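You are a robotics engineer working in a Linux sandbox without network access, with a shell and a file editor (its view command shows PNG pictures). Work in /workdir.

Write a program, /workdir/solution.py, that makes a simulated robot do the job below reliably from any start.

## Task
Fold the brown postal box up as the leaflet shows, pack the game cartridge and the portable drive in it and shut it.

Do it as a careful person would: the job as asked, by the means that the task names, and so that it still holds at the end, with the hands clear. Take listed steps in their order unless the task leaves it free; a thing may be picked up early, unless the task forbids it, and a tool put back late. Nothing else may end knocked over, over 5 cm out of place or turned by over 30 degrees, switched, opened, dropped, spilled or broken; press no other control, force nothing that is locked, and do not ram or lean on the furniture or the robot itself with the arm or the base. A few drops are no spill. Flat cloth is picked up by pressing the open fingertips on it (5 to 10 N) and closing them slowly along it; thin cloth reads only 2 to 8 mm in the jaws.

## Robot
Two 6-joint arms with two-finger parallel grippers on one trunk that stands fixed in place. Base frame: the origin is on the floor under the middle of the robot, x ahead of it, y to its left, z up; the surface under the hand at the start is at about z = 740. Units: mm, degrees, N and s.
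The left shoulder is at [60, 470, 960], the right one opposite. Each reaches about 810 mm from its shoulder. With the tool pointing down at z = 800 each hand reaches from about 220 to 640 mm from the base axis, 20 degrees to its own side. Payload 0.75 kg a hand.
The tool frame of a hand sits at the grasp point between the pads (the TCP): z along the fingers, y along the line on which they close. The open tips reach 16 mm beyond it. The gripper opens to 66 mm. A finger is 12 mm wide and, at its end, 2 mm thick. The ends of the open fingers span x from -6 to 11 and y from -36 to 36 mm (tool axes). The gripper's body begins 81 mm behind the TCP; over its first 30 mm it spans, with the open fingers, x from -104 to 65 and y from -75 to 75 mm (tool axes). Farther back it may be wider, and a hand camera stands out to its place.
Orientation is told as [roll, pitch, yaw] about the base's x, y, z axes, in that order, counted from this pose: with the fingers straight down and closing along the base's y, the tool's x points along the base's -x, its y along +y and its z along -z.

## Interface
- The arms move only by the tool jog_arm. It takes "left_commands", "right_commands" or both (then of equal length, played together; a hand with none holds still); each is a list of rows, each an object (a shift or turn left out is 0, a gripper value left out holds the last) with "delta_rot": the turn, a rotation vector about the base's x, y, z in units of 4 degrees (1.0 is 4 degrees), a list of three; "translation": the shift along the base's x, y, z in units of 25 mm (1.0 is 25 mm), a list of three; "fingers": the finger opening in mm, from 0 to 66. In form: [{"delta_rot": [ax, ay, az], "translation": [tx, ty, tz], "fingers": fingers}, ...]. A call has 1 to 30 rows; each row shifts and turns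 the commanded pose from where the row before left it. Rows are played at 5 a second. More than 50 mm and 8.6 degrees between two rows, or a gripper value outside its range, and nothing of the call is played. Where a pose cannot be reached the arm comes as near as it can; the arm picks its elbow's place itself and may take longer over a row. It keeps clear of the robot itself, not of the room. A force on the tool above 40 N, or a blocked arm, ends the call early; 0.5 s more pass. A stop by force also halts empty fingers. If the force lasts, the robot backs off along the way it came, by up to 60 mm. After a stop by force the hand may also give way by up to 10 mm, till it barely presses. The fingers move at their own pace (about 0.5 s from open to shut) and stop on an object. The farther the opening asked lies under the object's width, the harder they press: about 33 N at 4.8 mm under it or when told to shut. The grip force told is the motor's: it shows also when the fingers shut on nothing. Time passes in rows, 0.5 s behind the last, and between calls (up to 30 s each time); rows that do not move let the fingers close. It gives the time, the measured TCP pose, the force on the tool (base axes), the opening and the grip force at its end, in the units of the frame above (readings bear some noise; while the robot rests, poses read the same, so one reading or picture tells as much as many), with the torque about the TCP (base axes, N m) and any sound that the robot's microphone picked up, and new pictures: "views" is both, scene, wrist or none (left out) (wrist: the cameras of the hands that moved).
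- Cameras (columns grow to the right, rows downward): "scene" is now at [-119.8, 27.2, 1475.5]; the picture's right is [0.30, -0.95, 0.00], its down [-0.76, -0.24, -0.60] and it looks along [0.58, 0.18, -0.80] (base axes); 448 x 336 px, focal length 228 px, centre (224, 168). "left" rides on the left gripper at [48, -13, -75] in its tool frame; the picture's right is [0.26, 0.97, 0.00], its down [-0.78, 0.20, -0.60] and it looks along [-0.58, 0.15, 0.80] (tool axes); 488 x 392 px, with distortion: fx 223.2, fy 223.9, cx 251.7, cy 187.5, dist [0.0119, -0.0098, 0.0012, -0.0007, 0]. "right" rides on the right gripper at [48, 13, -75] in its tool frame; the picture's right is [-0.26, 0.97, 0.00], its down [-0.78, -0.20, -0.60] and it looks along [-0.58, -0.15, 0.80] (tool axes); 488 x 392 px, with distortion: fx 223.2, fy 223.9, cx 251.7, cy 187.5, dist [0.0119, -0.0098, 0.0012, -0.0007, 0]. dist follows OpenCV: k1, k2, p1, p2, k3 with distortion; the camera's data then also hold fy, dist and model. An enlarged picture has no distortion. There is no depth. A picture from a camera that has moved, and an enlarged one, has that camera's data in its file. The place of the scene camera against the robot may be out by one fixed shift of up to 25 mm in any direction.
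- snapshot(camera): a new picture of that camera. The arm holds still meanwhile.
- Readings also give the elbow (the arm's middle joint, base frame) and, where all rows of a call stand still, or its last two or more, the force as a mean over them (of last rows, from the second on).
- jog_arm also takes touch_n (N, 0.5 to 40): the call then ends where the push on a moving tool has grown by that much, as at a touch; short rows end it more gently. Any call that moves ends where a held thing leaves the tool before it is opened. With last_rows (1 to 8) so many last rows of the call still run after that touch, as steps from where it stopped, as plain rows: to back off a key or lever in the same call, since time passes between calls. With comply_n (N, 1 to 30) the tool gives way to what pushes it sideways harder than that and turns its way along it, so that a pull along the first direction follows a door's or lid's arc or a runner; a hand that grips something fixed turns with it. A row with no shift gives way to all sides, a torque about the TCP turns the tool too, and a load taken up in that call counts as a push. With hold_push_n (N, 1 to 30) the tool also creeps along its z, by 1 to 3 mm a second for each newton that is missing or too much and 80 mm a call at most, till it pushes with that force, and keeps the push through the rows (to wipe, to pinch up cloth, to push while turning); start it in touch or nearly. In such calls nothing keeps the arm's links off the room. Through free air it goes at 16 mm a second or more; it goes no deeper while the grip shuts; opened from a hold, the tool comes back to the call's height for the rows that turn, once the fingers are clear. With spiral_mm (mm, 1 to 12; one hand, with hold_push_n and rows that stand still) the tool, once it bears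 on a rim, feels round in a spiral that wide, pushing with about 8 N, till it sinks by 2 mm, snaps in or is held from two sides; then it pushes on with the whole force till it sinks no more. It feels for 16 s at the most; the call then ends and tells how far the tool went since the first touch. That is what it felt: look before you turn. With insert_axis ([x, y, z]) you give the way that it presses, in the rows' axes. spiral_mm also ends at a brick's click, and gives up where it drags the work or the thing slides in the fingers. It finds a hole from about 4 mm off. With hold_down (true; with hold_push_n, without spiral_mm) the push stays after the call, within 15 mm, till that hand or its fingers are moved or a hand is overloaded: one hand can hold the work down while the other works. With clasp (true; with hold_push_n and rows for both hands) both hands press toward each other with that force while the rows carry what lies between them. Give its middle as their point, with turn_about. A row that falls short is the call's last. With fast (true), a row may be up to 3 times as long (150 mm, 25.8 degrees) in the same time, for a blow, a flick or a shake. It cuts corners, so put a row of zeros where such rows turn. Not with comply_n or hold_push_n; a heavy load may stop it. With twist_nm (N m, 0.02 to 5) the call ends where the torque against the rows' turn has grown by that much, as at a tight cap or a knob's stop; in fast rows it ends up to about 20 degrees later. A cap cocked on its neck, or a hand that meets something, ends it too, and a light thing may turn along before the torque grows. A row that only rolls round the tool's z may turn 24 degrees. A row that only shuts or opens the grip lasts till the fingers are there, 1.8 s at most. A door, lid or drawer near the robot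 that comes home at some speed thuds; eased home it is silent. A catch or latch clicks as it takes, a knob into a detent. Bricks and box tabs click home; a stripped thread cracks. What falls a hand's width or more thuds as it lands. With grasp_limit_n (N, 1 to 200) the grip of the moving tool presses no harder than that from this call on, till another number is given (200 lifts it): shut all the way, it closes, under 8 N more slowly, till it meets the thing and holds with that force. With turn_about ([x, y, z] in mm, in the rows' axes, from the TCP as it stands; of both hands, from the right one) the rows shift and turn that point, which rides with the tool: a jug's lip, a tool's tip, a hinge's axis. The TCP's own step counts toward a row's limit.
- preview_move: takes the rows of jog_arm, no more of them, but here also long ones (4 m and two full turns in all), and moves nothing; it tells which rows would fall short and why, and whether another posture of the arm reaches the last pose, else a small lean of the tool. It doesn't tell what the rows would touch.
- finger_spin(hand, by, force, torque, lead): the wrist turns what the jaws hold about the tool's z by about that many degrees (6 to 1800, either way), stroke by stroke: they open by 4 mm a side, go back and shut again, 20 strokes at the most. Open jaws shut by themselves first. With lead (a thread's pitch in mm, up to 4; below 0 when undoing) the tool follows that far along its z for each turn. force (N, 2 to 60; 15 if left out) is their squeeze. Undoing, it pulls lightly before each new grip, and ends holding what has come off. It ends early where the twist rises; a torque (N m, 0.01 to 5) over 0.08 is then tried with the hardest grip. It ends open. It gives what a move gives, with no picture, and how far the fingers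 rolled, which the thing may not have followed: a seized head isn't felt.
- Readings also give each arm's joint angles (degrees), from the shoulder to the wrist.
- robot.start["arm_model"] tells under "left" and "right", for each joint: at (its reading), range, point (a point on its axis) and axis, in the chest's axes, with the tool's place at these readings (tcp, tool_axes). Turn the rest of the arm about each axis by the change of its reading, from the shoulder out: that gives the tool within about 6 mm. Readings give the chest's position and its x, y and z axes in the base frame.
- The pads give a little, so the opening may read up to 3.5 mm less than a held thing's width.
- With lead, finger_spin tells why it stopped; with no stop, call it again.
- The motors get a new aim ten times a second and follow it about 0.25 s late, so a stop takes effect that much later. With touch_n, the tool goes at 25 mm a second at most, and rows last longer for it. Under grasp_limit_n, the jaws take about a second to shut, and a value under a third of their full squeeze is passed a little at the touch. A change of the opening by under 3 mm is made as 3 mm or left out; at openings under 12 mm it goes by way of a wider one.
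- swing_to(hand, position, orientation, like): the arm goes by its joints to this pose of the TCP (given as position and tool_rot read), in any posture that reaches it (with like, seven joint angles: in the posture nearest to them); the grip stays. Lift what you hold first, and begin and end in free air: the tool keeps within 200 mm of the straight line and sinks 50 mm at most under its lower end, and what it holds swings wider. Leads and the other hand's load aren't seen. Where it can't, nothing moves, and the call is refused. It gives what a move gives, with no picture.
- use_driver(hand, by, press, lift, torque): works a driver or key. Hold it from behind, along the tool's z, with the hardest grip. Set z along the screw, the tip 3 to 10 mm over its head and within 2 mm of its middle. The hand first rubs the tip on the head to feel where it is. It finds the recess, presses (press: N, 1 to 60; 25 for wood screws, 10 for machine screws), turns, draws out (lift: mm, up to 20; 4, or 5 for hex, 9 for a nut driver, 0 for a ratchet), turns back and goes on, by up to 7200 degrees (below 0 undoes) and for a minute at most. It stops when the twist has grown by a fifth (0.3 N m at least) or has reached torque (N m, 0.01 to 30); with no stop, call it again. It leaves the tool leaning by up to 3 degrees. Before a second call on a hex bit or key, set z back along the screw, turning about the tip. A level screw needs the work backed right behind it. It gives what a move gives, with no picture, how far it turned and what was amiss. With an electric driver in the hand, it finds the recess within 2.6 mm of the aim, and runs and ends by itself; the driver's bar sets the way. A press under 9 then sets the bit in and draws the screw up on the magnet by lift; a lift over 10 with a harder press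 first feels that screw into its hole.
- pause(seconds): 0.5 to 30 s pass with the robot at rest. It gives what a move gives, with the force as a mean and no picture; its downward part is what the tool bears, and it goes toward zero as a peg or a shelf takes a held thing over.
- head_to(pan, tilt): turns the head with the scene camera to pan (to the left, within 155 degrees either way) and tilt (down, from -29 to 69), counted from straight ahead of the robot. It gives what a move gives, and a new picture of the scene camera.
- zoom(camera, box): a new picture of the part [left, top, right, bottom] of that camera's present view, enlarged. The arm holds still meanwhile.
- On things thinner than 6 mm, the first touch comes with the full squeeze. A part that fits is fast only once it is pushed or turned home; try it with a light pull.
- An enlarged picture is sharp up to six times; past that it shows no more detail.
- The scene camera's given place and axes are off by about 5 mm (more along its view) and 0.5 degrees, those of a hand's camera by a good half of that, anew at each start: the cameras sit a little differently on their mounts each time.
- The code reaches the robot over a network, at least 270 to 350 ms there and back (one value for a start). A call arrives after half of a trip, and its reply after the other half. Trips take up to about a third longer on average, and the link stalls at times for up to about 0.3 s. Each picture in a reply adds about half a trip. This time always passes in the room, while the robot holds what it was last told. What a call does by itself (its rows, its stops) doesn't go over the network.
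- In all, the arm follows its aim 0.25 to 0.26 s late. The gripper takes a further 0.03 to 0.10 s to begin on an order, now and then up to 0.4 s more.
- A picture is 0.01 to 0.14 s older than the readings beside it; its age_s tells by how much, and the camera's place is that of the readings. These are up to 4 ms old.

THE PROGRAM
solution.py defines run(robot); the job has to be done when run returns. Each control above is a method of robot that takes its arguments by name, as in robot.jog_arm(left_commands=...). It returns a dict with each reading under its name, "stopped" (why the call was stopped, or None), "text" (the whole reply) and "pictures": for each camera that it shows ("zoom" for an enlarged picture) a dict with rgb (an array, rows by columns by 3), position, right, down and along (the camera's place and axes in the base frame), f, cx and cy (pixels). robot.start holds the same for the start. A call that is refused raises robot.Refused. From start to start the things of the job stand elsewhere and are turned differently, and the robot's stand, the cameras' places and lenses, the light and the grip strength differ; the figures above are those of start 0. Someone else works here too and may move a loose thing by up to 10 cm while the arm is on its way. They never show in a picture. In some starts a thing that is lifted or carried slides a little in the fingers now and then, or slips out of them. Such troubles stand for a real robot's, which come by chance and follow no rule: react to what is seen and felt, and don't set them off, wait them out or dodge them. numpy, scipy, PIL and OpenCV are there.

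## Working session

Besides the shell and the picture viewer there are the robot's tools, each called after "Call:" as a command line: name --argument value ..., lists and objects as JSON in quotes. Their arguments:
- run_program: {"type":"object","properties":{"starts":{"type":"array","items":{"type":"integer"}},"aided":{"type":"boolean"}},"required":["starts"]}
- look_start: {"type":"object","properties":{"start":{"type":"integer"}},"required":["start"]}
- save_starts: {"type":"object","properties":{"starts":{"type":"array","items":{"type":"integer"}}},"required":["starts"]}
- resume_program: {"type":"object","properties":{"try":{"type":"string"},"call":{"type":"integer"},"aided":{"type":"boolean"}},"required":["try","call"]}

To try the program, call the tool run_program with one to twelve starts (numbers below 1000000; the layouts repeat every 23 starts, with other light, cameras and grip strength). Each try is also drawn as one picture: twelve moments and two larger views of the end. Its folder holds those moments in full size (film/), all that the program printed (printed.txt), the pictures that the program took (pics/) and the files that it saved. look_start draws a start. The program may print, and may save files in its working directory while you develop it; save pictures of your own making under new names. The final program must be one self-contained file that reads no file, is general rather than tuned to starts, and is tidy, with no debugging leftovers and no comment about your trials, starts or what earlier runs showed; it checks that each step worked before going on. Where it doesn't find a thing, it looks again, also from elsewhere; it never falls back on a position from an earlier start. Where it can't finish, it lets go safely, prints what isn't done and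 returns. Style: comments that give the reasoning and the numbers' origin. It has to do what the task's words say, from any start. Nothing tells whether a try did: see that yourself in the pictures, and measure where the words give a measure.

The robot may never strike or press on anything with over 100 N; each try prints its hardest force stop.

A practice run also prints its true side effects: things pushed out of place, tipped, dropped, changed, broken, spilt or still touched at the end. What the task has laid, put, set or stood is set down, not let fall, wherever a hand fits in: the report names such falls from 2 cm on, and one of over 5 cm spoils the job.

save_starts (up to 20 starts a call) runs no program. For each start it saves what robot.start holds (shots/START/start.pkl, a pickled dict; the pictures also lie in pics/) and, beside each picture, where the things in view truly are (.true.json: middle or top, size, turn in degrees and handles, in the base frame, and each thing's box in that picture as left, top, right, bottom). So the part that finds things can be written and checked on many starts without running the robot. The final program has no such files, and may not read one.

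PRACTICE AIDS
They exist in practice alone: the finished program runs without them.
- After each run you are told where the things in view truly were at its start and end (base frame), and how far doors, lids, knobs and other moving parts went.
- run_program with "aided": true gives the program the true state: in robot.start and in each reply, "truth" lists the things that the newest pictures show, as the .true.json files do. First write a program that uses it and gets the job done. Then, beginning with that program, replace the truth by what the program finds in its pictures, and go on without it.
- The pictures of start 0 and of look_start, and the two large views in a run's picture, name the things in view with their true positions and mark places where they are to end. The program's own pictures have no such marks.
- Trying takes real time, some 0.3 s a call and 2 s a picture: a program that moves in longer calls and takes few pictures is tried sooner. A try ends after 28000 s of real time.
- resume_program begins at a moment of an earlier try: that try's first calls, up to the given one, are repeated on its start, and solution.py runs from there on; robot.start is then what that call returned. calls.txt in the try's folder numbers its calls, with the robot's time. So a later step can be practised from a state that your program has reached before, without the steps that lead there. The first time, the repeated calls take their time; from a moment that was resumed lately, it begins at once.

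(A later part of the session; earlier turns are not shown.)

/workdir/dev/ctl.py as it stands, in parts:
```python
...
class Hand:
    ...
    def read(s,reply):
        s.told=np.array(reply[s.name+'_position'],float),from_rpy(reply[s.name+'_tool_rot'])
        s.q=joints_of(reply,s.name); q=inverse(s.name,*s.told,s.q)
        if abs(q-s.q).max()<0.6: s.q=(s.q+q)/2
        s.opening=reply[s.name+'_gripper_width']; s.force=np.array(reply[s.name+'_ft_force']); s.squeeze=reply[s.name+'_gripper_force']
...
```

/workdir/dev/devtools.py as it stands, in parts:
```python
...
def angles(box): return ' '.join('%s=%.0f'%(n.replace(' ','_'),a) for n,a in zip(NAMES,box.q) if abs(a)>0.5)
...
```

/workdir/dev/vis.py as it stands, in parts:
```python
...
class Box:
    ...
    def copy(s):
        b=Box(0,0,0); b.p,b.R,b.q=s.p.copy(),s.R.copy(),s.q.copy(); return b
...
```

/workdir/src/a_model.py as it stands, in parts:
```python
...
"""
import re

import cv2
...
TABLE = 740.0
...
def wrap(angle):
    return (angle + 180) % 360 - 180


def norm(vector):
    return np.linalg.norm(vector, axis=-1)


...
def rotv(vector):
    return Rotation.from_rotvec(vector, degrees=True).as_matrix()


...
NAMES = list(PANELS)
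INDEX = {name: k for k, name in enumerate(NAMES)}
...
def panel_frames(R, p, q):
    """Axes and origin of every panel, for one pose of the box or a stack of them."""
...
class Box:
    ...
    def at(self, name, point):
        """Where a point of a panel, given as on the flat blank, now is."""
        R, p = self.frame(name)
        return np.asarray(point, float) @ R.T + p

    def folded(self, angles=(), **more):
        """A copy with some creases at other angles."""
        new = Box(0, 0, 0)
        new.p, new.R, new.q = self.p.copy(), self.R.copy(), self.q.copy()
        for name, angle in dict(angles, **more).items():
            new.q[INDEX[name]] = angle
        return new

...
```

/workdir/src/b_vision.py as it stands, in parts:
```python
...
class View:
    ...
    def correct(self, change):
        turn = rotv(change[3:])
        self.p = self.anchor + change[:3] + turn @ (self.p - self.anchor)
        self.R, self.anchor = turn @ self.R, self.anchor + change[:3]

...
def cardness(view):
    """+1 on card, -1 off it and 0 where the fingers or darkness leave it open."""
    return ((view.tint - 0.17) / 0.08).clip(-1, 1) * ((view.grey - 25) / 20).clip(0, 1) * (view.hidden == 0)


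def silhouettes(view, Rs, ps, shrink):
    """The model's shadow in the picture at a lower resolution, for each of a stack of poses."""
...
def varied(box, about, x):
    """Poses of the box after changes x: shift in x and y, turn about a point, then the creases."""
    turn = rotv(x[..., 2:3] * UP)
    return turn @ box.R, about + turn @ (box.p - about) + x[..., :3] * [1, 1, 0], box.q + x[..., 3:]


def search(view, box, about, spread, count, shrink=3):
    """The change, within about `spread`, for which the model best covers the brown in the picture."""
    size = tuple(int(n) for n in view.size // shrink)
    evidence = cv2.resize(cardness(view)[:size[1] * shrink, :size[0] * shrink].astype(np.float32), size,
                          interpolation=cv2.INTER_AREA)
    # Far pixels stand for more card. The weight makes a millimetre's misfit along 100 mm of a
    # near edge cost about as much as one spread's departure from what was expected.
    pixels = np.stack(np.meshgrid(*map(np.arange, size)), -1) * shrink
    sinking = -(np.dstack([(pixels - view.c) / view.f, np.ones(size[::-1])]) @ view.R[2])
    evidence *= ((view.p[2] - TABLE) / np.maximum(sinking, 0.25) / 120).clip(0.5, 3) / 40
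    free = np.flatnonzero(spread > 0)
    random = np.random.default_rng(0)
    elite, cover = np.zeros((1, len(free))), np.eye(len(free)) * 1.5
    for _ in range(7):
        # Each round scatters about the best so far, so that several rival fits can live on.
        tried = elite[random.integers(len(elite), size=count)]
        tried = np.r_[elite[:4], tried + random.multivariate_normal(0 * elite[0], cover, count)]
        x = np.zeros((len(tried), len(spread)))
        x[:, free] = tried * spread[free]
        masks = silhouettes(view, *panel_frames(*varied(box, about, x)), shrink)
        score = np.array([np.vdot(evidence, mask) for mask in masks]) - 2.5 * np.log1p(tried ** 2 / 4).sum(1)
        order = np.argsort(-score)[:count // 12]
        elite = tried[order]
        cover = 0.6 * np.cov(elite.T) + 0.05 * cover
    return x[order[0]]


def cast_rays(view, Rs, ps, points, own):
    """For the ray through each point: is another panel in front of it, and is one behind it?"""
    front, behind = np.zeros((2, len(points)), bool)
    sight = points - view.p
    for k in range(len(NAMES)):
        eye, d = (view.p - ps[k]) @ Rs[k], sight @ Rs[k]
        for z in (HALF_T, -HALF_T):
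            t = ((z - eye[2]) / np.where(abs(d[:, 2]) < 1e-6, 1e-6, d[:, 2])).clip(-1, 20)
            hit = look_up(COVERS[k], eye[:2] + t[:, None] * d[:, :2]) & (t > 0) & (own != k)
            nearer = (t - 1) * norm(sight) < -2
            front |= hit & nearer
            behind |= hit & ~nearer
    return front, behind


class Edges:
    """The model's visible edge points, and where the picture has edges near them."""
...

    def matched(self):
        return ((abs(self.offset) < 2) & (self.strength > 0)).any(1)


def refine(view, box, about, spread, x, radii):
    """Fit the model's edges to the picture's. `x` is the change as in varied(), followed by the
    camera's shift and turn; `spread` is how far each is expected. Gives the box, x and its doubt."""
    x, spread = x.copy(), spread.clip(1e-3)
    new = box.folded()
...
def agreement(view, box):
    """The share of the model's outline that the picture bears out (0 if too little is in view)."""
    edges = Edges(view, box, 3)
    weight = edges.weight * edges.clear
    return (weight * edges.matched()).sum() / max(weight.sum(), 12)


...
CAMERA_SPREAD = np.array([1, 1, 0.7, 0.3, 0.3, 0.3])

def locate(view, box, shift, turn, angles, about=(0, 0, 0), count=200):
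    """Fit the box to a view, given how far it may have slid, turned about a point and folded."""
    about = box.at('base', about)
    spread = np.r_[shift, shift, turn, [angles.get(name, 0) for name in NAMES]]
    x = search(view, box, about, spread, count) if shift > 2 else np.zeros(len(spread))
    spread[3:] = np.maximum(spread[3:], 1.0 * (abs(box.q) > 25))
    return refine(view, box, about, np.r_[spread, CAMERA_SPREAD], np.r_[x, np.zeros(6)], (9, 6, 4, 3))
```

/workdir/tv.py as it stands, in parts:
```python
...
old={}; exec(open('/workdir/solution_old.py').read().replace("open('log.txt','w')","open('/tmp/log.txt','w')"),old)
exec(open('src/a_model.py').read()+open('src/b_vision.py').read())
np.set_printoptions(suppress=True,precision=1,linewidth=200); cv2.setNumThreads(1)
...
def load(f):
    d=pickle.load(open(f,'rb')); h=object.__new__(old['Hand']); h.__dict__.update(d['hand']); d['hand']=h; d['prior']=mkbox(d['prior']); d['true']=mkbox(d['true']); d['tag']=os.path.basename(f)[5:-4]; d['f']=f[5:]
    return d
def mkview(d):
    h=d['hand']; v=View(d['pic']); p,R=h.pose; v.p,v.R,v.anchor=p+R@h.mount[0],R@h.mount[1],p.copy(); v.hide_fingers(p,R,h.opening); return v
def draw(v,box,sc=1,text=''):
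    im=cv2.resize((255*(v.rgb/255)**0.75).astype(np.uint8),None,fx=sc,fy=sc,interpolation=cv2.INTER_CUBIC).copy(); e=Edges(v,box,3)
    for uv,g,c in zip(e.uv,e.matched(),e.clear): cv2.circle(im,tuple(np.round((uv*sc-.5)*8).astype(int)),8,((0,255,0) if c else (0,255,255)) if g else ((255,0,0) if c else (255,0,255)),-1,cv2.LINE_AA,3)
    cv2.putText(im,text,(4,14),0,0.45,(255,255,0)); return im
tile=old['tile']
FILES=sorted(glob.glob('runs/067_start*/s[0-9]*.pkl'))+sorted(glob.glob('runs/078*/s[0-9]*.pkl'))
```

View /tmp/m.png

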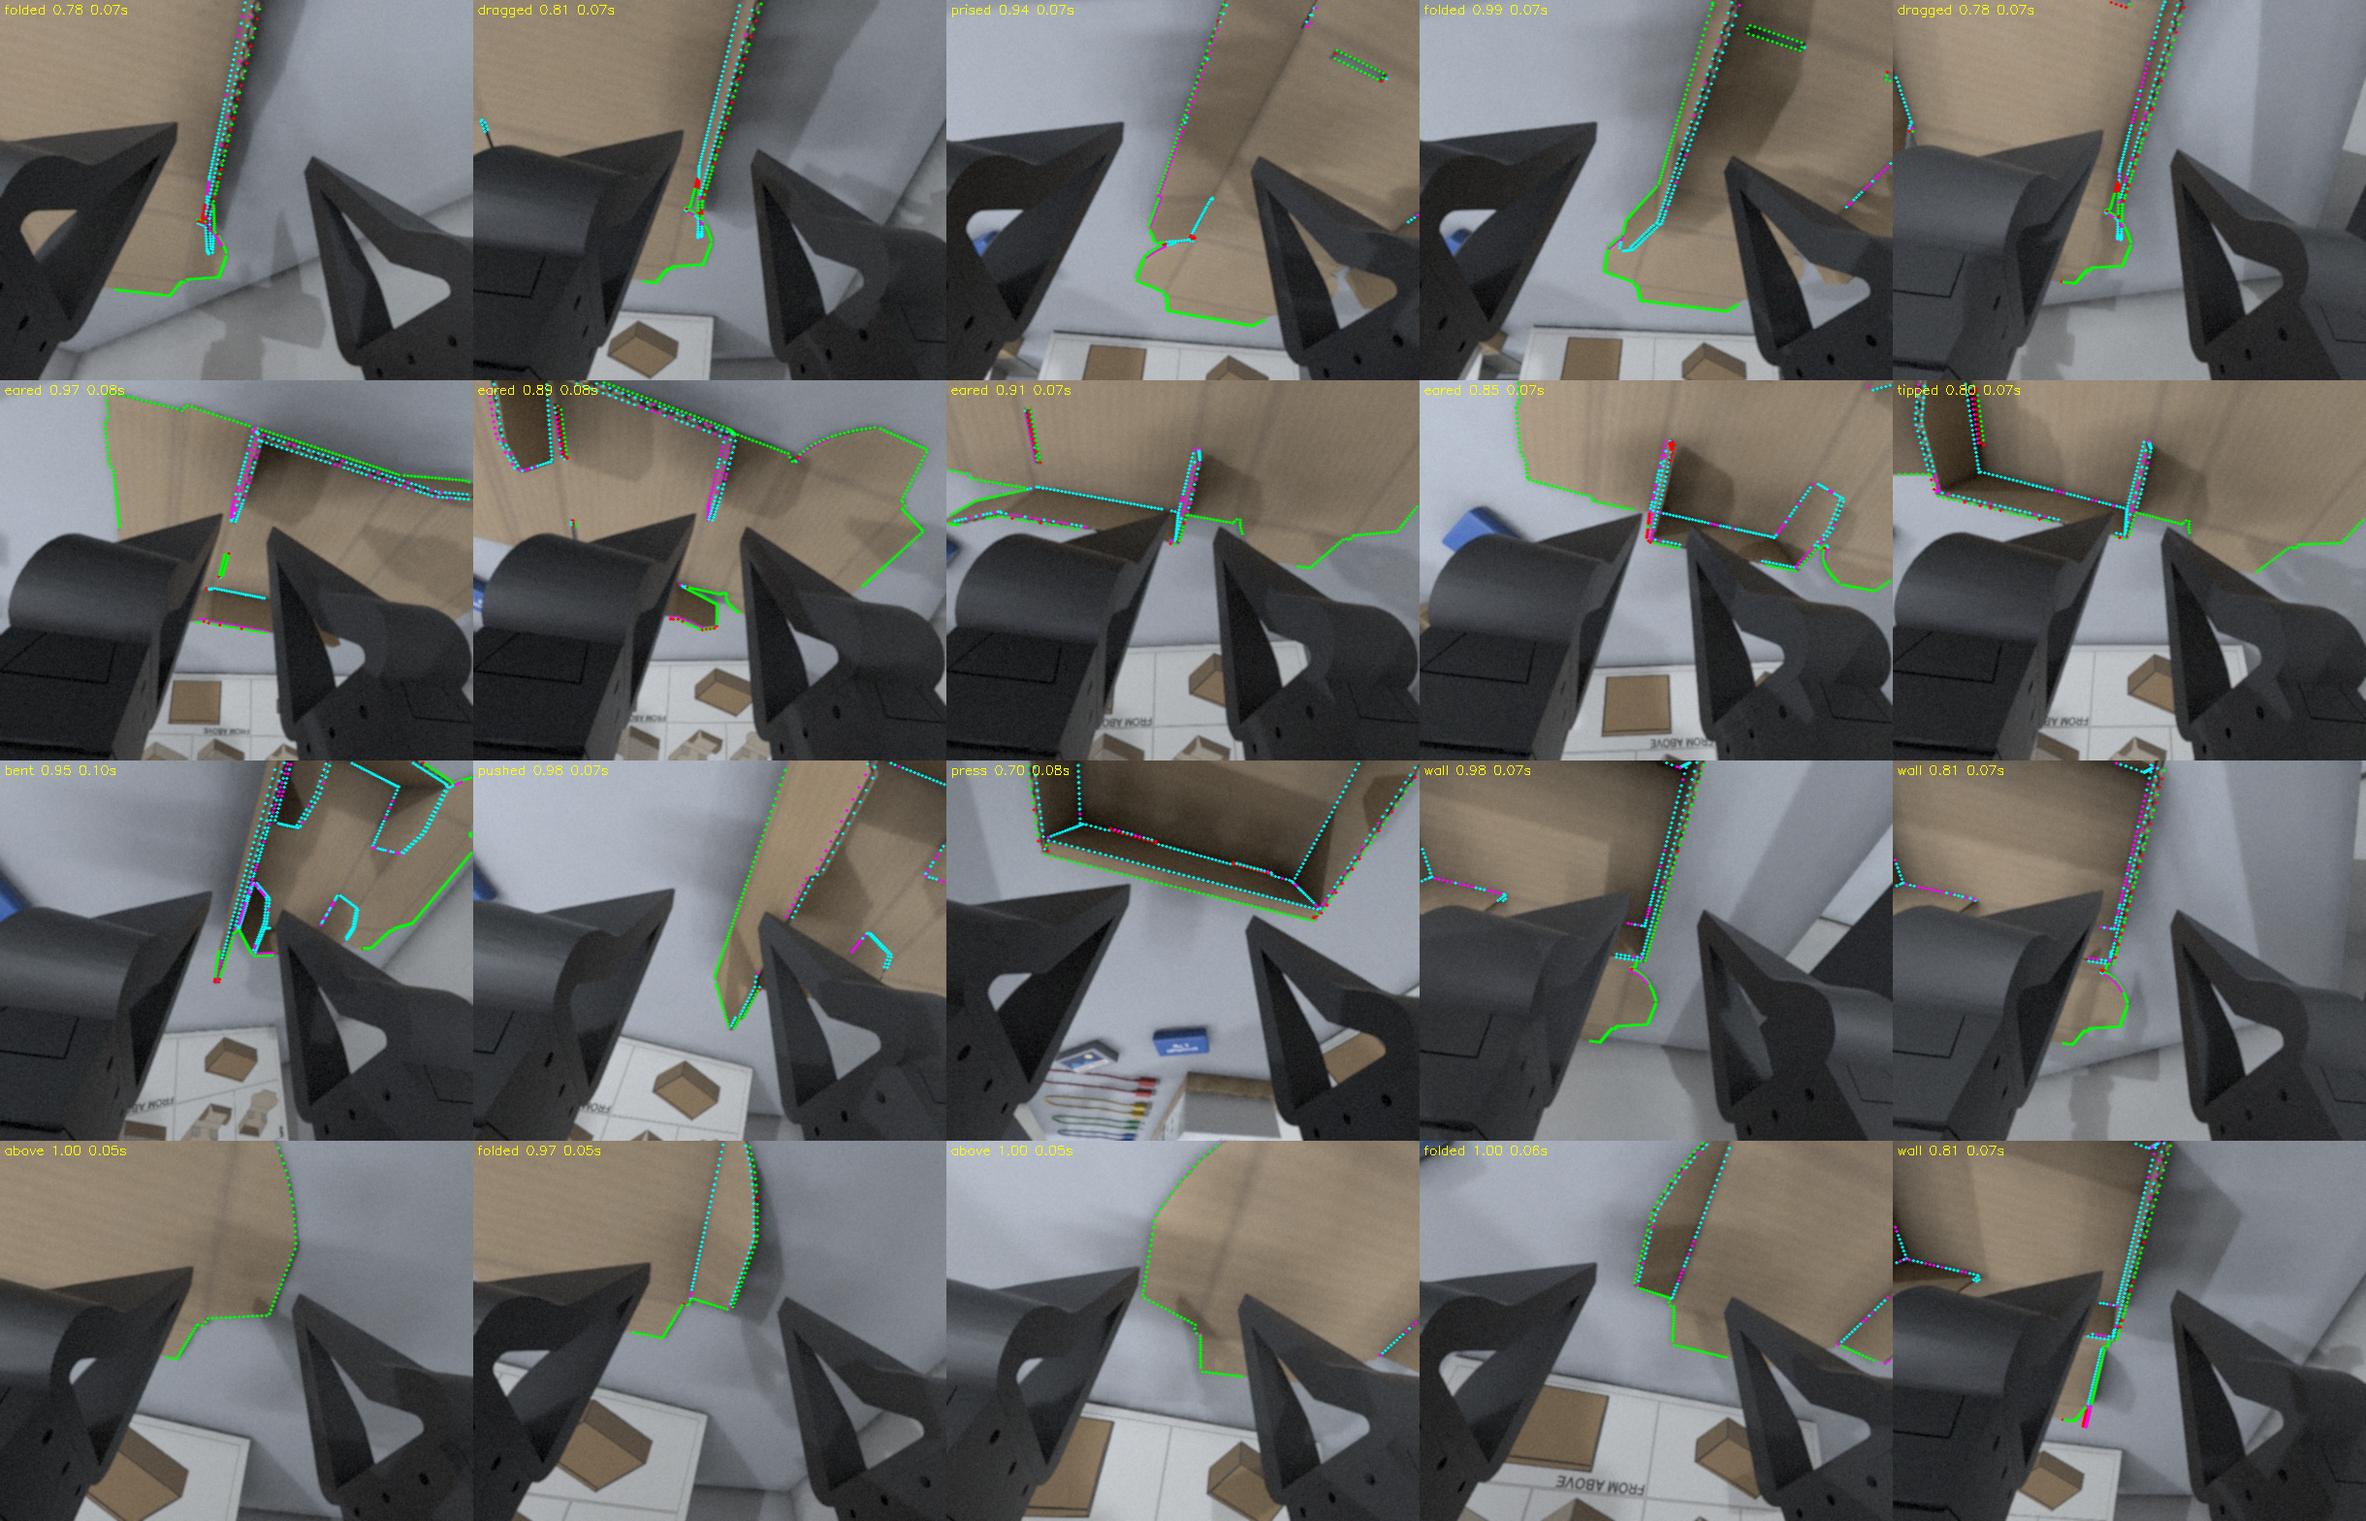

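```bash
cd /workdir && cat > ev.py <<'E'
exec(open('tv.py').read())
from multiprocessing import Pool
def spec(d,prior):
    t=d['tag']; free=dict(d['free']); about=(0,0,0)
    if t in('above','again','wall','ear','rim','press','back','lid','behind'): return prior,dict(shift=2,turn=.7,angles={n:2 for n in free})
    if t=='prised':
        n=list(free)[0]; return prior,dict(shift=20,turn=5,angles={n:3 if prior[n]>10 else 6})
    if t=='folded':
        n=list(free)[0]; a={n:7}
        if n.startswith('side') and prior[n]>80:
            e={'front ear'+n[-1]:-12,'back ear'+n[-1]:-12}; prior=prior.folded(e); a.update({k:9 for k in e})
        elif n.startswith('side'): prior=prior.folded({n:42})
        return prior,dict(shift=9,turn=2,angles=a)
    if t=='eared':
        n=list(free)[0]; sx=1 if n[-1]=='+' else -1; sy=-1 if n[0]=='f' else 1
        return prior,dict(shift=3,turn=20,angles={n:10,'side'+n[-1]:3},about=(sx*86.5,sy*60.7,0))
    if t=='dragged': return prior,dict(shift=5,turn=1.5,angles={n:2 for n in free})
    if t=='tipped': return prior.folded(front=42),dict(shift=10,turn=5,angles={'front':6,'side-':3,'side+':3,**{n:5 for n in NAMES if 'ear' in n}})
    if t=='pushed': return prior,dict(shift=20,turn=1,angles={'front':12,'top':5,'inner':2})
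    if t=='backed': return prior.folded(back=42,lid=3),dict(shift=4,turn=1,angles={'back':8,'lid':6,'back ear-':3,'back ear+':3})
    if t=='rolled': return prior,dict(shift=3,turn=1,angles={'front':4,'top':6,'inner':6,'side-':4,'side+':4})
    if t=='shut': return prior,dict(shift=15,turn=2,angles={'back':15,'lid':15})
    return prior,dict(shift=4,turn=1,angles=free)
def one(run):
    out=[]; last=None
    for f in [f for f in FILES if run+'/' in f]:
        d=load(f); v0=mkview(d); ref,x0,_=refine(v0,d['true'],d['true'].p,np.r_[2,2,.7,np.zeros(15),CAMERA_SPREAD],np.zeros(24),(9,6,4,3)); a0=agreement(v0,ref)
        prior=d['prior'].folded()
        if last is not None:
            lt,lm,err,eyaw=last; same=abs(prior.q-lt.q)<0.01; prior.q=np.where(same,lm.q,prior.q); prior.p=prior.p+err; prior.R=rotv([0,0,eyaw])@prior.R
        prior,k=spec(d,prior); v=mkview(d); t0=time.time(); b,x,sd=locate(v,prior,**k); t=time.time()-t0; a=agreement(v,b)
        # error of the box point under the hand, in the hand's own frame
        tip=v0.anchor*[1,1,0]+[0,0,745]; loc=ref.R.T@(tip-ref.p); e=(b.p+b.R@loc-v.anchor)-(tip-v0.anchor); e=ref.R.T@e; ey=wrap(b.yaw-ref.yaw); dq=b.q-ref.q
        bad=norm(e[:2])>4 or abs(ey)>2.5 or any(abs(dq[INDEX[n]])>7 for n in d['free'])
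        out.append(dict(f=d['f'],tag=d['tag'],e=e,ey=ey,dq=dq,a=a,a0=a0,t=t,sd=sd,bad=bad,free=d['free'],im=draw(v,b,1,'%s %.2f'%(d['f'],a)) if bad and a0>.4 else None))
        last=(d['true'],b,b.p-ref.p,ey) if not bad and a>.4 else None
    return out
if __name__=='__main__':
    runs=sorted({f.split('/')[1] for f in FILES})
    with Pool(2) as P: R=sum(P.map(one,runs,1),[])
    by=collections.defaultdict(list)
    for r in R:
        if r['a0']>.4: by[r['tag']].append(r)
    for t,rs in by.items():
        g=[r for r in rs if not r['bad']]; e=np.array([norm(r['e'][:2]) for r in g] or [0])
        print('%-8s n=%2d bad=%d e med %.1f max %.1f yaw max %.1f  free max %.1f anyq %.0f agree min %.2f med %.2f t %.1f'%(t,len(rs),len(rs)-len(g),np.median(e),e.max(),max([abs(r['ey']) for r in g] or [0]),max([abs(r['dq'][INDEX[n]]) for r in g for n in r['free']] or [0]),max([abs(r['dq']).max() for r in g] or [0]),min([r['a'] for r in g] or [0]),np.median([r['a'] for r in g] or [0]),np.mean([r['t'] for r in rs])))
    B=[r for r in R if r['bad'] and r['a0']>.4]
    for r in B: print(r['f'],r['e'],'%.1f'%r['ey'],{n:round(q) for n,q in zip(NAMES,r['dq']) if abs(q)>4},'a %.2f/%.2f'%(r['a'],r['a0']),r['sd'][:3])
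    print('hanging',[round(r['a'],2) for r in R if r['a0']<=.4])
    if B: tile([r['im'] for r in B[:20]],5,'/tmp/m.png')
E
time OMP_NUM_THREADS=1 OPENBLAS_NUM_THREADS=1 python3 ev.py
```

```text
above    n=51 bad=1 e med 0.1 max 0.9 yaw max 0.2  free max 2.2 anyq 14 agree min 0.74 med 0.89 t 0.1
halted   n= 8 bad=1 e med 0.1 max 0.3 yaw max 0.0  free max 0.0 anyq 1 agree min 0.69 med 0.71 t 0.3
again    n= 8 bad=0 e med 0.2 max 0.9 yaw max 0.2  free max 2.4 anyq 4 agree min 0.83 med 0.97 t 0.1
folded   n=75 bad=4 e med 0.4 max 3.8 yaw max 2.1  free max 7.0 anyq 14 agree min 0.63 med 0.96 t 0.3
wall     n=39 bad=0 e med 0.4 max 2.0 yaw max 0.2  free max 1.8 anyq 14 agree min 0.65 med 0.84 t 0.1
dragged  n=39 bad=0 e med 0.5 max 2.2 yaw max 0.2  free max 4.1 anyq 14 agree min 0.68 med 0.85 t 0.3
prised   n=42 bad=9 e med 0.7 max 1.9 yaw max 1.3  free max 3.1 anyq 14 agree min 0.77 med 0.94 t 0.2
ear      n=38 bad=3 e med 0.4 max 1.1 yaw max 0.2  free max 2.2 anyq 14 agree min 0.48 med 0.86 t 0.1
eared    n=31 bad=5 e med 0.5 max 1.6 yaw max 0.3  free max 4.1 anyq 10 agree min 0.53 med 0.88 t 0.3
tipped   n= 7 bad=0 e med 0.5 max 1.4 yaw max 0.2  free max 4.6 anyq 23 agree min 0.73 med 0.91 t 0.3
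rim      n= 7 bad=0 e med 0.9 max 1.6 yaw max 0.3  free max 4.6 anyq 23 agree min 0.43 med 0.70 t 0.1
bent     n= 7 bad=0 e med 1.5 max 2.4 yaw max 0.3  free max 2.8 anyq 24 agree min 0.75 med 0.95 t 0.4
pushed   n=14 bad=11 e med 1.6 max 2.0 yaw max 0.1  free max 1.5 anyq 24 agree min 0.51 med 0.93 t 0.3
rolled   n= 7 bad=7 e med 0.0 max 0.0 yaw max 0.0  free max 0.0 anyq 0 agree min 0.00 med 0.00 t 0.3
press    n= 7 bad=0 e med 0.2 max 0.6 yaw max 0.0  free max 0.6 anyq 1 agree min 0.60 med 0.82 t 0.1
pressed  n= 7 bad=5 e med 0.4 max 0.4 yaw max 0.0  free max 6.8 anyq 7 agree min 0.58 med 0.61 t 0.3
back     n= 8 bad=1 e med 0.3 max 1.2 yaw max 0.2  free max 0.0 anyq 5 agree min 0.94 med 0.98 t 0.1
backed   n= 7 bad=1 e med 0.2 max 0.2 yaw max 0.2  free max 5.8 anyq 7 agree min 0.97 med 0.99 t 0.3
packed   n=10 bad=0 e med 0.4 max 1.0 yaw max 0.3  free max 0.0 anyq 6 agree min 0.67 med 0.75 t 0.3
lid      n= 2 bad=0 e med 1.6 max 1.7 yaw max 0.2  free max 4.2 anyq 4 agree min 0.29 med 0.30 t 0.1
creased  n= 2 bad=1 e med 1.5 max 1.5 yaw max 0.1  free max 1.4 anyq 2 agree min 0.99 med 0.99 t 0.4
behind   n= 3 bad=0 e med 0.1 max 0.3 yaw max 0.2  free max 1.8 anyq 3 agree min 0.95 med 0.96 t 0.1
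shut     n= 2 bad=2 e med 0.0 max 0.0 yaw max 0.0  free max 0.0 anyq 0 agree min 0.00 med 0.00 t 0.3
ajar     n= 1 bad=1 e med 0.0 max 0.0 yaw max 0.0  free max 0.0 anyq 0 agree min 0.00 med 0.00 t 0.3
067_start0/s022_halted.pkl [-5.8 -1.  -0. ] -0.3 {'side-': -17} a 0.56/0.98 [1.6 2.2 0.4]
067_start0/s183_pushed.pkl [-0.1 -4.9 -0. ] 0.0 {'front': 6} a 0.99/0.98 [1.4 1.9 0.3]
067_start0/s193_rolled.pkl [-1.8  0.6  0. ] 0.0 {'top': 10, 'inner': -9} a 0.97/0.98 [1.4 1.6 0.3]
067_start0/s204_pressed.pkl [-0.1 -0.3  0.3] 0.1 {'top': -10, 'inner': 9} a 0.77/0.76 [1.3 2.6 0.3]
067_start0/s266_prised.pkl [-0.6 10.6  0.1] 7.0 {} a 0.46/0.99 [2.9 9.6 2.9]
067_start0/s414_shut.pkl [-0.   0.1  0.1] -0.2 {'back': 35, 'lid': 44} a 0.96/0.96 [1.3 1.5 0.4]
067_start14/s112_eared.pkl [ 0.1  0.2 -0.2] -0.1 {'front ear-': 29, 'back ear-': 14} a 0.89/0.89 [1.  1.1 0.3]
067_start14/s124_eared.pkl [ 0.  -1.7  0. ] -0.1 {'front ear-': -5, 'back ear-': 52} a 0.88/0.98 [1.5 1.2 0.4]
067_start14/s192_pushed.pkl [-9.5 -0.9  0. ] -0.0 {'side-': 4, 'front ear-': -20, 'back ear-': -23} a 0.65/0.99 [2.8 1.4 0.3]
067_start14/s194_pushed.pkl [-2.  -5.2 -0.2] -0.1 {'front': 6} a 0.99/0.99 [1.5 2.2 0.3]
067_start14/s204_rolled.pkl [0.5 0.5 0.2] -0.0 {'side-': -9, 'front ear-': -5, 'top': 10, 'inner': -8} a 0.99/0.99 [1.3 1.2 0.3]
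067_start14/s215_pressed.pkl [ 0.1 -0.   0.1] 0.1 {'top': -8, 'inner': 8} a 0.68/0.80 [1.3 2.6 0.3]
067_start14/s246_prised.pkl [3.3 3.9 0.3] -7.6 {} a 0.26/1.00 [ 3.7 10.7  3.4]
067_start17/s073_folded.pkl [ 4.4 -1.5  0.1] -1.8 {'side+': 5, 'back ear-': -4, 'back ear+': -12} a 0.73/0.83 [1.6 1.5 0.5]
067_start17/s167_pushed.pkl [-4.  -0.9 -0. ] -0.1 {} a 0.90/1.00 [1.8 1.3 0.3]
067_start17/s169_pushed.pkl [-2.6 -6.  -0.3] 0.1 {'front': 7, 'top': -4} a 0.99/0.99 [1.5 2.2 0.3]
067_start17/s179_rolled.pkl [-1.8 -0.   0.1] 0.0 {'side-': -6, 'top': 10, 'inner': -9} a 0.97/0.99 [1.7 1.7 0.3]
067_start17/s251_prised.pkl [-2.8 12.9  0.2] 8.8 {'top': -7, 'inner': 7} a 0.42/0.99 [2.  3.9 1.3]
067_start18/s169_pushed.pkl [-5.  -0.9 -0. ] -0.0 {'back ear+': -5} a 0.94/0.91 [1.7 1.3 0.4]
067_start18/s171_pushed.pkl [-1.  -3.9  0.3] 0.0 {'front': 5} a 0.97/0.99 [1.4 1.8 0.4]
067_start18/s181_rolled.pkl [-0.   0.4  0.1] -0.0 {'side-': -6, 'top': 9, 'inner': -8} a 0.93/0.89 [1.2 1.  0.3]
067_start18/s215_above.pkl [-0.  -6.1 -0. ] -0.0 {'front ear-': -6, 'inner': 4} a 0.24/1.00 [2.  1.5 0.5]
067_start18/s254_prised.pkl [-2.1 12.3 -0.1] 8.4 {} a 0.43/1.00 [1.8 4.4 1.3]
067_start19/s091_folded.pkl [0.2 0.4 0. ] 0.6 {'side+': 14, 'front ear+': -11, 'back ear+': -5} a 0.91/0.94 [1.2 1.2 0.4]
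067_start19/s149_eared.pkl [-0.  -0.3 -0.1] 0.3 {'back ear-': -4, 'back ear+': 71} a 0.95/0.95 [1.1 1.1 0.3]
067_start2/s096_ear.pkl [0.1 0.1 0. ] -0.0 {'front ear-': 13} a 0.74/0.98 [1.  1.1 0.3]
067_start2/s104_eared.pkl [ 0.2 -0.2  0.2] -0.1 {'front ear-': 27} a 0.93/0.94 [1.  1.1 0.3]
067_start2/s116_eared.pkl [ 0. -0. -0.] -0.1 {'back ear-': 46} a 0.95/0.96 [1.1 1.2 0.4]
067_start2/s186_pushed.pkl [-1.6 -4.8  0.2] -0.0 {'side-': 6, 'front ear-': -27, 'back ear-': -19, 'front': 5} a 0.76/0.98 [1.3 1.7 0.3]
067_start2/s196_rolled.pkl [0.2 0.1 0.2] 0.1 {'side-': -9, 'front ear-': -5, 'top': 9, 'inner': -8} a 0.94/0.99 [1.3 1.  0.3]
067_start2/s207_pressed.pkl [ 0.1 -0.3 -0. ] 0.0 {'top': -9, 'inner': 8} a 0.82/0.77 [1.2 2.6 0.3]
067_start2/s238_prised.pkl [2.5 7.3 0.3] -7.8 {} a 0.31/1.00 [2.5 9.6 3. ]
067_start2/s343_backed.pkl [ 0.5 -0.  -0. ] 0.0 {'back': 42, 'lid': -16, 'flap': -5} a 1.00/0.99 [1.3 1.1 0.3]
067_start3/s095_ear.pkl [-0.3  0.1 -0. ] -0.0 {'front ear-': 8} a 0.77/0.97 [1.  1.1 0.3]
067_start3/s174_pushed.pkl [-1.5 -4.8 -0. ] -0.1 {'front': 5} a 0.98/0.99 [1.3 1.9 0.3]
067_start3/s184_rolled.pkl [ 0.7  0.1 -0.1] -0.1 {'top': 10, 'inner': -9} a 0.99/0.99 [1.3 1.6 0.3]
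067_start3/s195_pressed.pkl [-0.1 -0.   0.1] -0.0 {'top': -9, 'inner': 9} a 0.76/0.74 [1.3 2.6 0.3]
067_start3/s227_prised.pkl [2.7 3.2 0.2] -7.2 {} a 0.26/0.98 [3.5 9.7 3. ]
067_start3/s236_folded.pkl [-5.5 -1.7 -0. ] 1.4 {'wing-': 9} a 0.44/0.80 [1.9 3.1 1.2]
067_start3/s259_prised.pkl [-1.6  8.3  0.3] 6.8 {} a 0.41/1.00 [2.1 3.4 1.1]
067_start3/s325_folded.pkl [-0.2 -3.3  0.2] -0.3 {'flap': -9} a 0.68/0.98 [2.1 1.1 0.4]
067_start6/s131_ear.pkl [-0.9 -0.3 -0.1] -0.0 {'front ear+': 10} a 0.77/0.92 [1.1 1.  0.3]
067_start6/s172_pushed.pkl [-7.3 -1.1  0.1] 0.2 {} a 0.99/0.86 [1.5 1.3 0.4]
067_start6/s174_pushed.pkl [-1.9 -5.   0.3] -0.3 {'front': 6} a 0.96/0.98 [1.3 1.9 0.3]
067_start6/s184_rolled.pkl [-0.4  0.3  0.1] -0.0 {'side-': -6, 'top': 10, 'inner': -9} a 0.99/0.96 [1.2 1.1 0.3]
067_start6/s194_pressed.pkl [-0.  -0.4  0.3] 0.1 {'top': -9, 'inner': 9} a 0.80/0.83 [1.3 2.6 0.3]
067_start6/s226_prised.pkl [2.7 3.4 0.2] -7.3 {} a 0.28/0.97 [ 3.9 10.9  3.4]
067_start6/s257_prised.pkl [-1.3  8.7  0.2] 6.8 {} a 0.49/0.96 [2.4 5.4 1.8]
067_start6/s367_creased.pkl [-0.1 21.5  0.2] -0.2 {'back': 11, 'flap': 9} a 0.47/0.98 [1.7 1.6 0.4]
067_start6/s382_shut.pkl [ 2.5 -0.7 -0.2] 0.0 {'back': -7, 'lid': 8, 'flap': 86} a 0.77/0.41 [1.3 1.2 0.3]
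078_start6/s314_back.pkl [-7.5  2.1 -0.1] -1.2 {} a 0.37/0.97 [1.3 1.1 0.4]
078_start6/s370_ajar.pkl [ 1.6 -0.5  0.7] -0.0 {'flap': 13} a 0.88/0.99 [2.6 1.1 0.4]
hanging [np.float64(0.24), np.float64(0.0), np.float64(0.0), np.float64(0.01), np.float64(0.0), np.float64(0.0), np.float64(0.01), np.float64(0.0), np.float64(0.39), np.float64(0.96)]
real	1m18.550s
user	2m21.885s
sys	0m0.460s
```

```bash
cd /workdir && python3 - <<'E'
s=open('src/b_vision.py').read()
a=s.index('def search(');b=s.index('def cast_rays(')
s=s[:a]+'''def strain(x):
    """The cost of changes, each in units of its spread; it grows slowly, to allow for mishaps."""
    return 2.5 * np.log1p(x ** 2 / 4).sum(-1)


class Shadow:
    """Scores poses of the box by how well the model covers the brown in a picture."""

    def __init__(self, view, shrink=3):
        self.view, self.shrink = view, shrink
        width, height = (int(n) for n in view.size // shrink)
        card = cardness(view)[:height * shrink, :width * shrink].astype(np.float32)
        # Far pixels stand for more card. The weight makes a millimetre's misfit along 100 mm of a
        # near edge cost about as much as one spread's departure from what was expected.
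        pixels = np.stack(np.meshgrid(np.arange(width), np.arange(height)), -1) * shrink
        sinking = -(np.dstack([(pixels - view.c) / view.f, np.ones((height, width))]) @ view.R[2])
        weight = ((view.p[2] - TABLE) / np.maximum(sinking, 0.25) / 120).clip(0.5, 3) / 40
        self.evidence = (cv2.resize(card, (width, height), interpolation=cv2.INTER_AREA) * weight).astype(np.float32)

    def score(self, box, about, x):
        masks = silhouettes(self.view, *panel_frames(*varied(box, about, x)), self.shrink)
        return np.array([np.vdot(self.evidence, mask) for mask in masks])

    def search(self, box, about, spread, count, random):
        """The best change within a few spreads, by rounds of trials scattered about the best so far."""
        free = np.flatnonzero(spread > 0)
        elite, scatter = np.zeros((1, len(free))), np.eye(len(free)) * 1.5
        for _ in range(8):
            tried = elite[random.integers(len(elite), size=count)]
            tried = np.r_[elite[:4], tried + random.multivariate_normal(0 * elite[0], scatter, count)]
            x = np.zeros((len(tried), len(spread)))
            x[:, free] = tried * spread[free]
            order = np.argsort(strain(tried) - self.score(box, about, x))[:count // 10]
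            elite = tried[order]
            scatter = 0.6 * np.cov(elite.T) + 0.1 * scatter
        return x[order[0]]


'''+s[b:]
s=s.replace('''    def matched(self):
        return ((abs(self.offset) < 2) & (self.strength > 0)).any(1)
''','''    def matched(self):
        return ((abs(self.offset) < 2) & (self.strength > 0)).any(1)

    def score(self):
        """Points on an edge of the picture count for the model, the others against it."""
        near = (np.sqrt(self.strength) * np.exp(-self.offset ** 2 / 4)).max(1, initial=0)
        return self.weight @ (near - 0.4)
''')
a=s.index('def locate(')
s=s[:a]+'''def locate(view, box, shift, turn, angles, about=(0, 0, 0), count=150):
    """Fit the box to a view, given how far it may have slid, turned about a point and folded.
    Gives the box, the camera's correction (made in the view) and the doubt left in the box's place."""
    about = box.at('base', about)
    spread = np.r_[shift, shift, turn, [angles.get(name, 0) for name in NAMES]]
    # Raised panels creep a little while others are worked on.
    loose = np.r_[spread[:3], np.maximum(spread[3:], 1.0 * (abs(box.q) > 25)), CAMERA_SPREAD]
    shadow, random, fits = Shadow(view), np.random.default_rng(0), []

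    def fit(x, radii):
        trial = copy.copy(view)
        trial.correct(x[-6:])
        new, x, doubt = refine(trial, box, about, loose, x, radii)
        score = Edges(trial, new, 3).score() / 2 + shadow.score(box, about, x[None, :-6])[0] / 2
        fits.append((score - strain(x / loose.clip(1e-3)), new, x, doubt))
        return max(fits, key=lambda found: found[0])

    _, new, x, doubt = fit(np.zeros(len(loose)), (9, 6, 4, 3))
    if shift > 2:
        # Part of an outline may fit in more ways than one, so several starts compete.
        for _ in range(4):
            start = np.r_[shadow.search(box, about, spread, count, random), np.zeros(6)]
            fit(start, (9, 6, 4, 3))
            start[:-6] += 0.3 * spread * random.normal(size=len(spread))
            _, new, x, doubt = fit(start, (22, 14, 9, 6, 4, 3))
    for name in [name for name in angles if angles[name] >= 5]:
        # A panel that stands over other card casts no outline: try its angles one by one.
        k, start = 3 + INDEX[name], x.copy()
        changes = np.arange(-3 * spread[k], 3 * spread[k] + 1, 3)
        seen = copy.copy(view)
        seen.correct(x[-6:])
        scores = [Edges(seen, new.folded({name: box[name] + change}), 3).score() for change in changes]
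        start[k] = changes[np.argmax(scores)]
        _, new, x, doubt = fit(start, (6, 4, 3))
    view.correct(x[-6:])
    return new, x[-6:], max(doubt[:2])


'''
open('src/b_vision.py','w').write(s)
s=open('src/a_model.py').read().replace('import re\n','import copy\nimport re\n'); open('src/a_model.py','w').write(s)
s=open('ev.py').read().replace("r['sd'][:3])","'%.1f'%r['sd'])").replace("for n in d['free'])","for n in d['free'] if n not in('top','inner'))").replace("angles={n:10,'side'","angles={n:22,'side'").replace("round(r['a'],2)","round(float(r['a']),2)")
s=s.replace("    if t in('above'","    if t=='ear': return prior,dict(shift=2,turn=.7,angles={n:7 for n in free})\n    if t in('above'")
open('ev.py','w').write(s)
E
time OMP_NUM_THREADS=1 OPENBLAS_NUM_THREADS=1 python3 ev.py
```

```text
above    n=51 bad=1 e med 0.1 max 0.9 yaw max 0.2  free max 2.2 anyq 26 agree min 0.74 med 0.89 t 0.1
halted   n= 8 bad=1 e med 0.1 max 0.3 yaw max 0.0  free max 0.0 anyq 1 agree min 0.69 med 0.71 t 1.3
again    n= 8 bad=0 e med 0.2 max 0.9 yaw max 0.2  free max 2.4 anyq 4 agree min 0.83 med 0.97 t 0.1
folded   n=75 bad=1 e med 0.4 max 3.7 yaw max 2.0  free max 7.0 anyq 14 agree min 0.63 med 0.96 t 1.9
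wall     n=39 bad=1 e med 0.6 max 3.1 yaw max 1.0  free max 6.8 anyq 26 agree min 0.51 med 0.83 t 0.1
dragged  n=39 bad=1 e med 0.5 max 2.7 yaw max 0.7  free max 4.0 anyq 26 agree min 0.68 med 0.85 t 1.7
prised   n=42 bad=9 e med 0.7 max 1.8 yaw max 1.3  free max 3.1 anyq 14 agree min 0.77 med 0.94 t 1.4
ear      n=38 bad=1 e med 0.3 max 1.5 yaw max 0.3  free max 3.7 anyq 14 agree min 0.49 med 0.89 t 0.4
eared    n=31 bad=1 e med 0.4 max 1.3 yaw max 0.4  free max 6.0 anyq 14 agree min 0.56 med 0.89 t 2.5
tipped   n= 7 bad=0 e med 0.7 max 1.8 yaw max 0.3  free max 4.6 anyq 22 agree min 0.73 med 0.90 t 3.3
rim      n= 7 bad=0 e med 1.2 max 1.9 yaw max 0.3  free max 4.6 anyq 22 agree min 0.41 med 0.65 t 0.1
bent     n= 7 bad=0 e med 1.7 max 3.1 yaw max 0.3  free max 2.6 anyq 22 agree min 0.78 med 0.84 t 3.1
pushed   n=14 bad=7 e med 1.3 max 3.3 yaw max 0.2  free max 3.8 anyq 22 agree min 0.64 med 0.91 t 2.2
rolled   n= 7 bad=0 e med 0.5 max 1.8 yaw max 0.1  free max 14.4 anyq 26 agree min 0.83 med 0.97 t 2.4
press    n= 7 bad=0 e med 0.8 max 1.7 yaw max 0.2  free max 14.5 anyq 26 agree min 0.51 med 0.58 t 0.1
pressed  n= 7 bad=0 e med 0.9 max 2.1 yaw max 0.2  free max 6.5 anyq 26 agree min 0.60 med 0.79 t 2.6
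back     n= 8 bad=1 e med 0.3 max 1.2 yaw max 0.1  free max 0.0 anyq 1 agree min 0.94 med 0.99 t 0.1
backed   n= 7 bad=1 e med 0.2 max 0.2 yaw max 0.2  free max 5.9 anyq 7 agree min 0.97 med 0.99 t 2.4
packed   n=10 bad=0 e med 0.4 max 0.7 yaw max 0.3  free max 0.0 anyq 6 agree min 0.69 med 0.75 t 1.7
lid      n= 2 bad=0 e med 1.6 max 1.7 yaw max 0.2  free max 4.2 anyq 4 agree min 0.29 med 0.30 t 0.1
creased  n= 2 bad=1 e med 1.5 max 1.5 yaw max 0.1  free max 1.4 anyq 2 agree min 0.99 med 0.99 t 2.8
behind   n= 3 bad=0 e med 0.3 max 0.3 yaw max 0.2  free max 1.7 anyq 3 agree min 0.95 med 0.96 t 0.1
shut     n= 2 bad=2 e med 0.0 max 0.0 yaw max 0.0  free max 0.0 anyq 0 agree min 0.00 med 0.00 t 3.3
ajar     n= 1 bad=1 e med 0.0 max 0.0 yaw max 0.0  free max 0.0 anyq 0 agree min 0.00 med 0.00 t 2.1
067_start0/s022_halted.pkl [-5.8 -1.  -0. ] -0.3 {'side-': -17} a 0.56/0.98 2.2
067_start0/s183_pushed.pkl [ 0.  -4.8 -0. ] 0.0 {'front': 5} a 0.99/0.98 1.9
067_start0/s266_prised.pkl [0.2 6.5 0.1] 4.3 {} a 0.53/0.99 5.2
067_start0/s414_shut.pkl [-0.   0.1  0.1] -0.2 {'back': 35, 'lid': 44} a 0.96/0.96 1.5
067_start14/s194_pushed.pkl [-2.6 -6.2 -0.1] -0.1 {'side-': 4, 'front ear-': -23, 'back ear-': -22, 'front': 7, 'inner': -4} a 0.77/0.99 2.1
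067_start14/s219_wall.pkl [-0.2  1.8 -0.1] 0.1 {'side-': -9, 'front ear-': -5} a 0.47/0.94 1.4
067_start14/s246_prised.pkl [3.3 3.9 0.3] -7.6 {} a 0.26/1.00 10.5
067_start17/s114_ear.pkl [0.6 0.7 0.1] 0.1 {'side+': 7, 'back ear+': -8} a 0.46/0.88 1.1
067_start17/s169_pushed.pkl [-1.9 -7.2 -0.4] 0.0 {'back ear+': -4, 'front': 8, 'top': -4, 'inner': -4} a 0.99/0.99 2.3
067_start17/s199_dragged.pkl [ 4.  -0.8  0. ] 1.0 {'side-': -5, 'inner': -4} a 0.78/0.97 1.6
067_start17/s251_prised.pkl [-3.  12.5  0.3] 8.7 {} a 0.39/0.99 3.9
067_start18/s171_pushed.pkl [-0.1 -4.1  0. ] 0.0 {'front ear-': 5, 'back ear+': -6, 'front': 6, 'inner': -4} a 0.99/0.99 1.2
067_start18/s215_above.pkl [ 0.  -5.8 -0. ] 0.2 {'front ear-': -5, 'top': 4, 'inner': -7} a 0.24/1.00 2.0
067_start18/s254_prised.pkl [-2.2 12.3 -0.1] 8.2 {} a 0.41/1.00 4.7
067_start19/s149_eared.pkl [-0.  -0.4 -0. ] 0.3 {'front ear-': 5, 'back ear-': -4, 'back ear+': 71} a 0.95/0.95 1.1
067_start2/s238_prised.pkl [ 1.3 11.   0.3] -7.8 {'front ear-': -26, 'back ear-': -18} a 0.41/1.00 3.7
067_start2/s343_backed.pkl [ 0.5 -0.  -0. ] 0.0 {'back': 42, 'lid': -16} a 1.00/0.99 1.3
067_start3/s174_pushed.pkl [-0.1 -6.  -0.2] -0.1 {'front': 8, 'top': -6} a 0.97/0.99 1.3
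067_start3/s227_prised.pkl [2.7 3.  0.2] -6.9 {} a 0.28/0.98 6.7
067_start3/s236_folded.pkl [-5.5 -1.6 -0. ] 1.3 {'wing-': 9} a 0.44/0.80 3.1
067_start3/s259_prised.pkl [-1.9  8.6  0.3] 7.3 {} a 0.40/1.00 4.7
067_start6/s172_pushed.pkl [-3.  -4.7  0.1] 0.2 {'front ear-': 5, 'back ear+': -5} a 0.62/0.86 1.5
067_start6/s174_pushed.pkl [-2.  -5.4  0.3] -0.3 {'front': 7, 'top': -5} a 0.98/0.98 1.3
067_start6/s226_prised.pkl [ 1.1 10.6  0.2] -7.1 {} a 0.39/0.97 5.5
067_start6/s257_prised.pkl [-1.2  9.1  0.3] 6.9 {} a 0.47/0.96 5.6
067_start6/s367_creased.pkl [ 0.3 24.1  0.3] -0.2 {'back': 13, 'flap': 9} a 0.48/0.98 1.9
067_start6/s382_shut.pkl [ 2.6 -0.7 -0.2] 0.0 {'back': -7, 'lid': 8, 'flap': 86} a 0.77/0.41 1.3
078_start6/s314_back.pkl [-7.4  2.1 -0.1] -1.2 {} a 0.37/0.97 1.3
078_start6/s370_ajar.pkl [ 0.1 -0.5  0.5] -0.2 {'flap': 13} a 0.85/0.99 2.7
hanging [0.24, 0.0, 0.0, 0.01, 0.0, 0.0, 0.19, 0.0, 0.4, 0.96]
real	5m22.006s
user	9m52.810s
sys	0m0.435s
```

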